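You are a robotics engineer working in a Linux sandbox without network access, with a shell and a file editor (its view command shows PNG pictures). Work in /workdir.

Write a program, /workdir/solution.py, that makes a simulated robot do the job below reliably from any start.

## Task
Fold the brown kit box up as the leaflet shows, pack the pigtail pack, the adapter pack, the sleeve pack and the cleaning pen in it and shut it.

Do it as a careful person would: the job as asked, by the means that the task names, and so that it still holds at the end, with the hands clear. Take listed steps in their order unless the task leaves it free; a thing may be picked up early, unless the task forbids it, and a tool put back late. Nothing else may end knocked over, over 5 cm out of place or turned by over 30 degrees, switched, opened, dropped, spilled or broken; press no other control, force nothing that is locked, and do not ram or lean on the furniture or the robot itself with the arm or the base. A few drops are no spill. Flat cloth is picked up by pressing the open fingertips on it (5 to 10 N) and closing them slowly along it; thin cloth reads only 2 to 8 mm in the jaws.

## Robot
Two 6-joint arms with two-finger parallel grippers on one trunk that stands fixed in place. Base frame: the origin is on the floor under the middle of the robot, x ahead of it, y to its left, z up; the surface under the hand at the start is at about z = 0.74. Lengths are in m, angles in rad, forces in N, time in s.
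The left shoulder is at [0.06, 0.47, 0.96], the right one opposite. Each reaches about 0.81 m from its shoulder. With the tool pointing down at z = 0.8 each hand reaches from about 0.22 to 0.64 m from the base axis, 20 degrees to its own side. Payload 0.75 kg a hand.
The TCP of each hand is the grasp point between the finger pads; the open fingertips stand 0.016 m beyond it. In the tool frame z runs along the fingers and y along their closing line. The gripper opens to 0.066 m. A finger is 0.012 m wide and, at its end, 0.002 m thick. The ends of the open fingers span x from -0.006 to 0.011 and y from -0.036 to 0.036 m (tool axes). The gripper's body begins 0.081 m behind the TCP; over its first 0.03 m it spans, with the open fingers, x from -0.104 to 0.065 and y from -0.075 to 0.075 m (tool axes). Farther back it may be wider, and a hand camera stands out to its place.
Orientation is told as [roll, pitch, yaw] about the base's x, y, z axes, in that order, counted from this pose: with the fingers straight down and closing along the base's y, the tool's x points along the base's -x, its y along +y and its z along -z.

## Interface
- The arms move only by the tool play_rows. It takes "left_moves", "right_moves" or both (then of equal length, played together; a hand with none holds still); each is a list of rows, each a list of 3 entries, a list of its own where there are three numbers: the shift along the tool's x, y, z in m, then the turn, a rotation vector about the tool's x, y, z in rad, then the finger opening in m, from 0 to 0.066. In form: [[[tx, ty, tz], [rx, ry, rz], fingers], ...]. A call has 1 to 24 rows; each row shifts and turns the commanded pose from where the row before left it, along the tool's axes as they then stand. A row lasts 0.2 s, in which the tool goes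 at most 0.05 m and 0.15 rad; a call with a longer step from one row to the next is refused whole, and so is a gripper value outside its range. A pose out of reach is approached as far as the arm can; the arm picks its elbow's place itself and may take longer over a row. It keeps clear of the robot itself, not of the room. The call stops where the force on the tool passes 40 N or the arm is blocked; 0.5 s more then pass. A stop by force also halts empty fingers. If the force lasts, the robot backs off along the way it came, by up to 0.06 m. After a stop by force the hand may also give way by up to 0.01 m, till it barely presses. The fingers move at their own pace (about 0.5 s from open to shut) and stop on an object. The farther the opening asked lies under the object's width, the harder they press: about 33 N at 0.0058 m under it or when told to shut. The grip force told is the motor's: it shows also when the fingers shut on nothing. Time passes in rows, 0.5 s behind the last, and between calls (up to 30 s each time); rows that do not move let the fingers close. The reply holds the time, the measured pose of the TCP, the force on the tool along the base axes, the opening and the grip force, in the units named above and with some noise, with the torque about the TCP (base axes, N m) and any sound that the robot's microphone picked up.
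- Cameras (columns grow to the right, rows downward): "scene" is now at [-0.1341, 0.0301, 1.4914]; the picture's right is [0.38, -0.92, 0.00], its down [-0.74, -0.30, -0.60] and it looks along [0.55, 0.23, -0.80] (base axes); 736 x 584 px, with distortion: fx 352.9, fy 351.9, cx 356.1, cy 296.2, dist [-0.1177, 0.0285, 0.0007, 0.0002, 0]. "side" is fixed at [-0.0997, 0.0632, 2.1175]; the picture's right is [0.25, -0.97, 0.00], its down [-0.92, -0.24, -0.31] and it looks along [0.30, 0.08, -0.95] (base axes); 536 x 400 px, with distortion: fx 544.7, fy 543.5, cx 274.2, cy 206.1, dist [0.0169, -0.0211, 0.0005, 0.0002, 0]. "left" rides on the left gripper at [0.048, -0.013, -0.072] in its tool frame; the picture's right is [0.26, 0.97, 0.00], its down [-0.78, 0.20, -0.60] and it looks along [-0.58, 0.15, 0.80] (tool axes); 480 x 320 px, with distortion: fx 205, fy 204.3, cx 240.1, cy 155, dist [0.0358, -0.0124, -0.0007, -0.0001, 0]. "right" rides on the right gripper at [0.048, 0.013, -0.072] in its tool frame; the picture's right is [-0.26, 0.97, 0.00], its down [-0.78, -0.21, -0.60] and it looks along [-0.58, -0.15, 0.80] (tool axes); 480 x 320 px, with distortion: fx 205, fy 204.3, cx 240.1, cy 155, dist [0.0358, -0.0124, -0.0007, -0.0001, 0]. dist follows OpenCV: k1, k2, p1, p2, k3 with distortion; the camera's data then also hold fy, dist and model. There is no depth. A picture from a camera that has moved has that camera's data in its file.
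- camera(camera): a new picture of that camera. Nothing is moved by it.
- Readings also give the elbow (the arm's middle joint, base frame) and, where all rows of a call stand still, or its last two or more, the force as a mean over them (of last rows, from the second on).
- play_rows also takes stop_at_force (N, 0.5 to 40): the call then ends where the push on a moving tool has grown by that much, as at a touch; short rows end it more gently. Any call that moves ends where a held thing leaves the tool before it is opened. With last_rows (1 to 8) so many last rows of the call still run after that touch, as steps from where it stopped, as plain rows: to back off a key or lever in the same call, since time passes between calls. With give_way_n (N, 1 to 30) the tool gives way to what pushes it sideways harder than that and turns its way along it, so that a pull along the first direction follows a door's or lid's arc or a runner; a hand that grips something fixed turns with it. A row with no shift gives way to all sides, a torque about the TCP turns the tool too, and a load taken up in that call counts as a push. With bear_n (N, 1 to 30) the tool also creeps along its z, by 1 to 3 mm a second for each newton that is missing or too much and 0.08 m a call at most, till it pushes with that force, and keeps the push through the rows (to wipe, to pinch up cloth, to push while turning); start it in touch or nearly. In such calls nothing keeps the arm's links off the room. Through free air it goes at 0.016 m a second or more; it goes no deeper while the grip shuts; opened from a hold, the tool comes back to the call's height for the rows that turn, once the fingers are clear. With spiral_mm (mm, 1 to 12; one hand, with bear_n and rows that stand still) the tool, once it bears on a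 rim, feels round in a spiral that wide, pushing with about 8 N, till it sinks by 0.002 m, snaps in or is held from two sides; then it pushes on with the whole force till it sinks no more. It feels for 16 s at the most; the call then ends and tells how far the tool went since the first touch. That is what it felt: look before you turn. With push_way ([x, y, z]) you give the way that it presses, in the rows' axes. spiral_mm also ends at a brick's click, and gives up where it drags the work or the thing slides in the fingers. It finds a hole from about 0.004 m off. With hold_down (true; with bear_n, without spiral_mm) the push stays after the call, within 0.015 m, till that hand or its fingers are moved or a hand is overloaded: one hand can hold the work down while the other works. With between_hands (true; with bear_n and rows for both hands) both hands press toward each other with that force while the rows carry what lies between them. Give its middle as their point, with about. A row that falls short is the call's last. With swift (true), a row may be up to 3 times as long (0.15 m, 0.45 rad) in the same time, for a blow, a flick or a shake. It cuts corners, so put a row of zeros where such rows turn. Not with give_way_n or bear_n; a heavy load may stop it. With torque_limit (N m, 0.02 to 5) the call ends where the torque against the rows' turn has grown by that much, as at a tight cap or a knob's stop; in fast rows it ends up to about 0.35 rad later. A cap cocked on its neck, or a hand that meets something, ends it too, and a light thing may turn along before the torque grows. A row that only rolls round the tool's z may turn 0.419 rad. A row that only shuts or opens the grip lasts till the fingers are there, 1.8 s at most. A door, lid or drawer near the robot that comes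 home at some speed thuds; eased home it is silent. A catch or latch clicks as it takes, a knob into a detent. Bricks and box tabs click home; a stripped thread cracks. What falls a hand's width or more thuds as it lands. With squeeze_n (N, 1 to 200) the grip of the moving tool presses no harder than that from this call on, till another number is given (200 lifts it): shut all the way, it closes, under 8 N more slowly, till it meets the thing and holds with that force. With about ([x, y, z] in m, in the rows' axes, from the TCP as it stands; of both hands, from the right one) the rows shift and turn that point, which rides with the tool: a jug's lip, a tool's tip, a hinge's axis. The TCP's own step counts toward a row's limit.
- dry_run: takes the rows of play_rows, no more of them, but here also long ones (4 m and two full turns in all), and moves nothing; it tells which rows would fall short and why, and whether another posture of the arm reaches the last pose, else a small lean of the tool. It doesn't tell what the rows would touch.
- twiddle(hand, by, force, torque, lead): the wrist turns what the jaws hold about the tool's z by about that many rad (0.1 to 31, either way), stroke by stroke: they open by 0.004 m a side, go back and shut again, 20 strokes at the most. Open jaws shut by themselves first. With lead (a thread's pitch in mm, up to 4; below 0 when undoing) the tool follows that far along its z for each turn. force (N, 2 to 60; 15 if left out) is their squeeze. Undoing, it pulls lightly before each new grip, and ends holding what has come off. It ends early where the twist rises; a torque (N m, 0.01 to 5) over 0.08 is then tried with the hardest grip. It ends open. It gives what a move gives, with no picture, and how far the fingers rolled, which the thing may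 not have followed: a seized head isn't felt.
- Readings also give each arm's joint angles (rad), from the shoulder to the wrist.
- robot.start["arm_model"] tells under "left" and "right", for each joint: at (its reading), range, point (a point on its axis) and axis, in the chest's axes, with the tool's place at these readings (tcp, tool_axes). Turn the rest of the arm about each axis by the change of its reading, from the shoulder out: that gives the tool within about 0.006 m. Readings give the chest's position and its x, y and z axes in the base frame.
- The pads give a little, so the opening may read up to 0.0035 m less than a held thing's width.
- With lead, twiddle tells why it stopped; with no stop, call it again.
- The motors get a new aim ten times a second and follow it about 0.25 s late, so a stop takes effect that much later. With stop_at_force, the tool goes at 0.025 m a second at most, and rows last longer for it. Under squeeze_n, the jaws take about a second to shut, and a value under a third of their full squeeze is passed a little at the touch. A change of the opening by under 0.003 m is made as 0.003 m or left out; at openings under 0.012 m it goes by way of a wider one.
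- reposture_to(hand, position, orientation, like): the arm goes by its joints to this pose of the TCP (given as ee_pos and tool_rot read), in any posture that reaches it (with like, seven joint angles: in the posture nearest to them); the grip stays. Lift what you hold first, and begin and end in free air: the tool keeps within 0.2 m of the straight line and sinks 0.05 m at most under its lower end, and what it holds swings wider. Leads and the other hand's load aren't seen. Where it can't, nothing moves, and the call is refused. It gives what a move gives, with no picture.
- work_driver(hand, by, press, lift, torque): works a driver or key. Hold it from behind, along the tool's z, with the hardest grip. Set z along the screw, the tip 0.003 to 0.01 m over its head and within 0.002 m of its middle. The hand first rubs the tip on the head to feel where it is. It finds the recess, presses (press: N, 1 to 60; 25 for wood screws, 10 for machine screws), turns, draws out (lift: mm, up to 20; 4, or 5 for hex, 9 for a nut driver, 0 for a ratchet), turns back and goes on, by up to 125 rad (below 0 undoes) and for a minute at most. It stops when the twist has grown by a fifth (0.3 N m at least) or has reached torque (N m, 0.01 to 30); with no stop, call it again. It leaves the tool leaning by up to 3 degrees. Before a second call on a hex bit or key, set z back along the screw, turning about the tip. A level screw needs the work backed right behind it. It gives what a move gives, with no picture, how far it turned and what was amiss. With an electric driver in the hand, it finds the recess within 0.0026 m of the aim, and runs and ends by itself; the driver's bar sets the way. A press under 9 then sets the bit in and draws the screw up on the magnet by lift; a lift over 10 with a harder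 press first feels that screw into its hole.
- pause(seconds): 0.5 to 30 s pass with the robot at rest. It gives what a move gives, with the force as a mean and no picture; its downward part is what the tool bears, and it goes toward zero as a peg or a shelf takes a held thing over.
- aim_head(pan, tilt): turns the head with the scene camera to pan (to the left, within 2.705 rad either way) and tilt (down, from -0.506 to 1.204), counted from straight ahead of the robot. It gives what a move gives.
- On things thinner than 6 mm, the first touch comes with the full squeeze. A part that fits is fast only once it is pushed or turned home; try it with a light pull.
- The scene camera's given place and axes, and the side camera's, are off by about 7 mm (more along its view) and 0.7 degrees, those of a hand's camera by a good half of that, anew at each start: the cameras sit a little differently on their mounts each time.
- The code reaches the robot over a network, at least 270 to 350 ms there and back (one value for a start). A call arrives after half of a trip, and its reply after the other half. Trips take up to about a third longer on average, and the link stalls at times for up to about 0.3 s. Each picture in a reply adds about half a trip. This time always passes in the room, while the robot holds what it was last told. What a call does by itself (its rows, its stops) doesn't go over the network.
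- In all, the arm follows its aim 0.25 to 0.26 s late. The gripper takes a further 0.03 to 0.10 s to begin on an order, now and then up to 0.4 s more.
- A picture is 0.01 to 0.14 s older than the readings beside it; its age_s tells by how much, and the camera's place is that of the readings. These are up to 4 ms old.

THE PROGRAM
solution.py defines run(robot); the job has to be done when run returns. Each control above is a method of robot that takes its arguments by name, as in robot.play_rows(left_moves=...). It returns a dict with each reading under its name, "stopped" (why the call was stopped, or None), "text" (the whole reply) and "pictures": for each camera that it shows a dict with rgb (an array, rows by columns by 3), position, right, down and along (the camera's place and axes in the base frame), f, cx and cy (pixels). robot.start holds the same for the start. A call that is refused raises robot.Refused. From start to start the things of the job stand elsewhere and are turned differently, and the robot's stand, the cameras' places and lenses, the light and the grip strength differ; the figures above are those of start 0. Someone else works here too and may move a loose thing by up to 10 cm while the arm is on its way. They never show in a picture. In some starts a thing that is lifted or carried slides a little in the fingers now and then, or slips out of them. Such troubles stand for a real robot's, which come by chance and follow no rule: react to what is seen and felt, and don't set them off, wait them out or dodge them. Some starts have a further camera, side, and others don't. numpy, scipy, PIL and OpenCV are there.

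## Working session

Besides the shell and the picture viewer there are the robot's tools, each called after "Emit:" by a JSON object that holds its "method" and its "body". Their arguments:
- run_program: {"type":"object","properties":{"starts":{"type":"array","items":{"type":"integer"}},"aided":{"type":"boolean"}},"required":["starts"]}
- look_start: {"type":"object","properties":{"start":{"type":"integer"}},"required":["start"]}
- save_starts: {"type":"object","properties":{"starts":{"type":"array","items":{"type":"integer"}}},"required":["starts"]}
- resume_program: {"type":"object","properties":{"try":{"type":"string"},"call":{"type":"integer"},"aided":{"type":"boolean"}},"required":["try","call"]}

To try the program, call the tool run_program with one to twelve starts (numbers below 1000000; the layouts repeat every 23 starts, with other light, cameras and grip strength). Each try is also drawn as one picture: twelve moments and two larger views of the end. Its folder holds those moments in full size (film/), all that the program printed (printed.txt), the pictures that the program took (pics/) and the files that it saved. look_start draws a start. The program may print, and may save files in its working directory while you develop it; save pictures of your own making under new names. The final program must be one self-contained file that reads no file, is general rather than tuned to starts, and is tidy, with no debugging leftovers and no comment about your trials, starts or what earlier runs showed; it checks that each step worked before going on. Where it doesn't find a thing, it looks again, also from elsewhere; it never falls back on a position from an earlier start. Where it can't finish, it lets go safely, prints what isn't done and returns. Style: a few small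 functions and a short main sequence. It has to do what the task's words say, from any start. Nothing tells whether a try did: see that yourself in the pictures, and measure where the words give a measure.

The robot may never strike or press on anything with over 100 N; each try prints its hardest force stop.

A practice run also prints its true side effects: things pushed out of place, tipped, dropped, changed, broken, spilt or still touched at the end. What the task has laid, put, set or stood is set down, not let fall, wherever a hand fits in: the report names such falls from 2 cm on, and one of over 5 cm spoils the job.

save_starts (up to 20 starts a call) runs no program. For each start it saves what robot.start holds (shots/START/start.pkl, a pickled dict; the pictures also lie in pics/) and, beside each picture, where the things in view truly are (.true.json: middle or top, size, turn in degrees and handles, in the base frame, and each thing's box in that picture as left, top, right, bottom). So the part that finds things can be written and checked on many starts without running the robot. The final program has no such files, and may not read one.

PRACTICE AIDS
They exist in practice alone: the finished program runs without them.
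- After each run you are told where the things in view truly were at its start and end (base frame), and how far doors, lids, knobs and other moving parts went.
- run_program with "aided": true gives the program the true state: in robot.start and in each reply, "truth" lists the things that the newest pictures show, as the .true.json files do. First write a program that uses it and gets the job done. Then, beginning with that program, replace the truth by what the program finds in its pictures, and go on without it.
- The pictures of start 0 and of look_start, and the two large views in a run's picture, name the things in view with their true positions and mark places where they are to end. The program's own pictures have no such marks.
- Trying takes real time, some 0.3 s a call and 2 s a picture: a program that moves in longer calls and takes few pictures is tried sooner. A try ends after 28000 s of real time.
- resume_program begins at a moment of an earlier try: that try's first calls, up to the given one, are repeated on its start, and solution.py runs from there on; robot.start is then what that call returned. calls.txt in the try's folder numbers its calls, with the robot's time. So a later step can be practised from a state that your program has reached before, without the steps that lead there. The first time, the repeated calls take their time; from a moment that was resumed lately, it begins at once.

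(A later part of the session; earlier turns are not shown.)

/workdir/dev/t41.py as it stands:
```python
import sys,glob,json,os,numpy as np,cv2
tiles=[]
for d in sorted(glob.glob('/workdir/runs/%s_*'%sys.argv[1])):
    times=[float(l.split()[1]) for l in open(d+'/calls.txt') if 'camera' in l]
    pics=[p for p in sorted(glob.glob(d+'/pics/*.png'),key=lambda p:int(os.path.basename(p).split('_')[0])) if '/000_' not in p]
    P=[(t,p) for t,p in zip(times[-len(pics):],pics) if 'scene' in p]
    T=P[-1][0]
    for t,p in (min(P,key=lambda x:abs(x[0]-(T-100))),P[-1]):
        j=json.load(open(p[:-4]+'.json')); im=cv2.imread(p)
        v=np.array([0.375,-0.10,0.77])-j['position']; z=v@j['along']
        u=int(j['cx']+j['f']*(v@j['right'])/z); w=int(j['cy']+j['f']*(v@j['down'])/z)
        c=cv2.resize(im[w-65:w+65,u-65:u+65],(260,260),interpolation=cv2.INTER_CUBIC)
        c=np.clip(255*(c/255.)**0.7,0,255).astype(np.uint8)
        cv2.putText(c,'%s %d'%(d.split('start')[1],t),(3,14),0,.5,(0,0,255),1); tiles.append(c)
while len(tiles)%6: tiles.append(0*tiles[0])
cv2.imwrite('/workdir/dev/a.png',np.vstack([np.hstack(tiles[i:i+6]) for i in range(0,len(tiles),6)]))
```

```bash
cd /workdir; cmp solution.py runs/140_start258/solution.py && echo same; python3 dev/t41.py 140; grep -n -i "trial\|debug\|earlier run\|start [0-9]" solution.py | head; sed -n 1,16p solution.py; tail -48 solution.py
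```

```text
same
"""Fold the kit box up from its flat blank, pack it and shut it.

The arms and cameras are first calibrated on the blank. Then, for each panel, the box is slid to where both hands have room,
one hand holds it down and the other folds. The head camera finds the box anew before each move. STEPS lists the job.
"""
import re
from contextlib import suppress
from functools import partial
from itertools import product
from typing import NamedTuple

import cv2
import numpy as np
from scipy.ndimage import map_coordinates, uniform_filter1d
from scipy.optimize import least_squares
from scipy.spatial.transform import Rotation
    work(rig, left, [spot(rig.box, (20, 125, 45), rear)], 10)
    aside(rig, left)


def shut(rig):
    swing_lid(rig)
    tuck(rig)
    require(lid_angle(rig) > 171, "the lid does not stay shut")


# ---------------------------------------------------------------- the job

STEPS = {
    "find the blank": survey,
    "make room": clear_table,
    "place the blank": place_blank,
    "raise the far side": partial(raise_side, end="far"),
    "raise the near side": partial(raise_side, end="near"),
    "fold the ears in": fold_ears,
    "crease the wall top": crease_wall_top,
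    "lock the front wall": lock_front,
    "pack the items": pack,
    "fold the flap": fold_flap,
    "fold the far wing": partial(fold_wing, end="far"),
    "fold the near wing": partial(fold_wing, end="near"),
    "raise the lid": lift_lid,
    "shut the box": shut,
    "check the front wall": check_front}


def attempt(rig, name):
    """Try a step a few times, with the hands taken away in between. Tells whether it worked."""
    for _ in range(6):
        try:
            STEPS[name](rig)
            return True
        except (Failed, rig.robot.Refused, ValueError, cv2.error) as fault:
            print(f"Could not {name}: {fault}.")
            withdraw(rig)
    return False


def run(robot):
    rig, names = Rig(robot), list(STEPS)
    for k, name in enumerate(names):
        if not attempt(rig, name):
            return print("Not done:", ", ".join(names[k:]))
    print("The box is folded, packed and shut.")
```

View /workdir/dev/a.png

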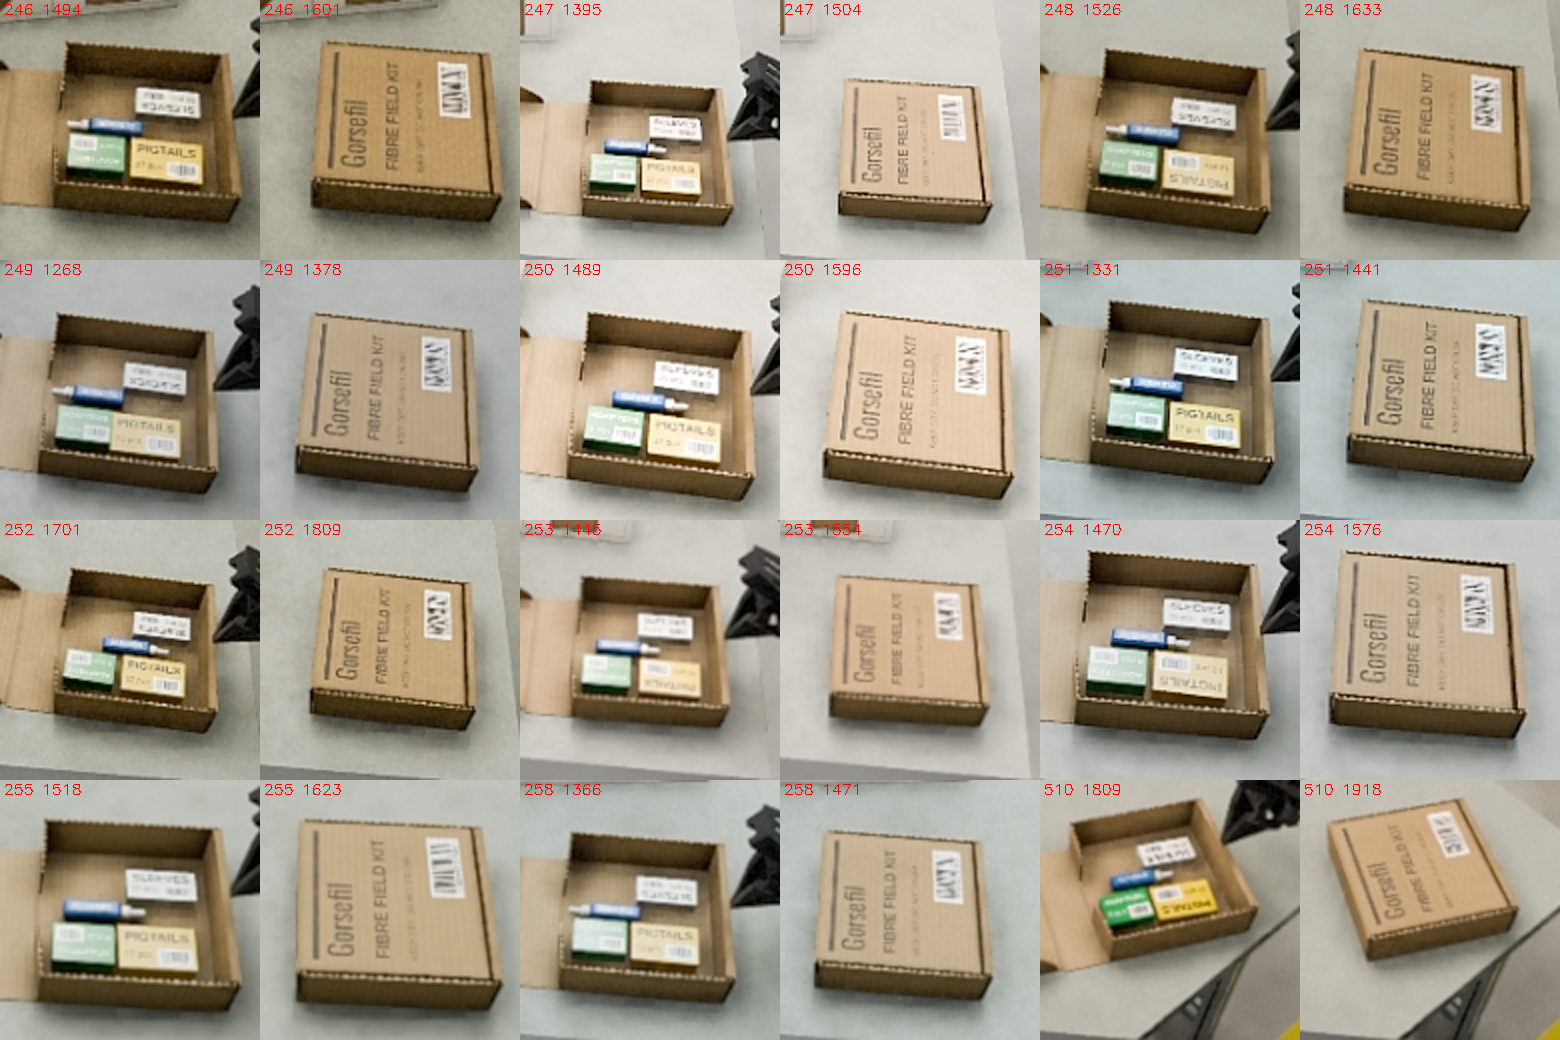

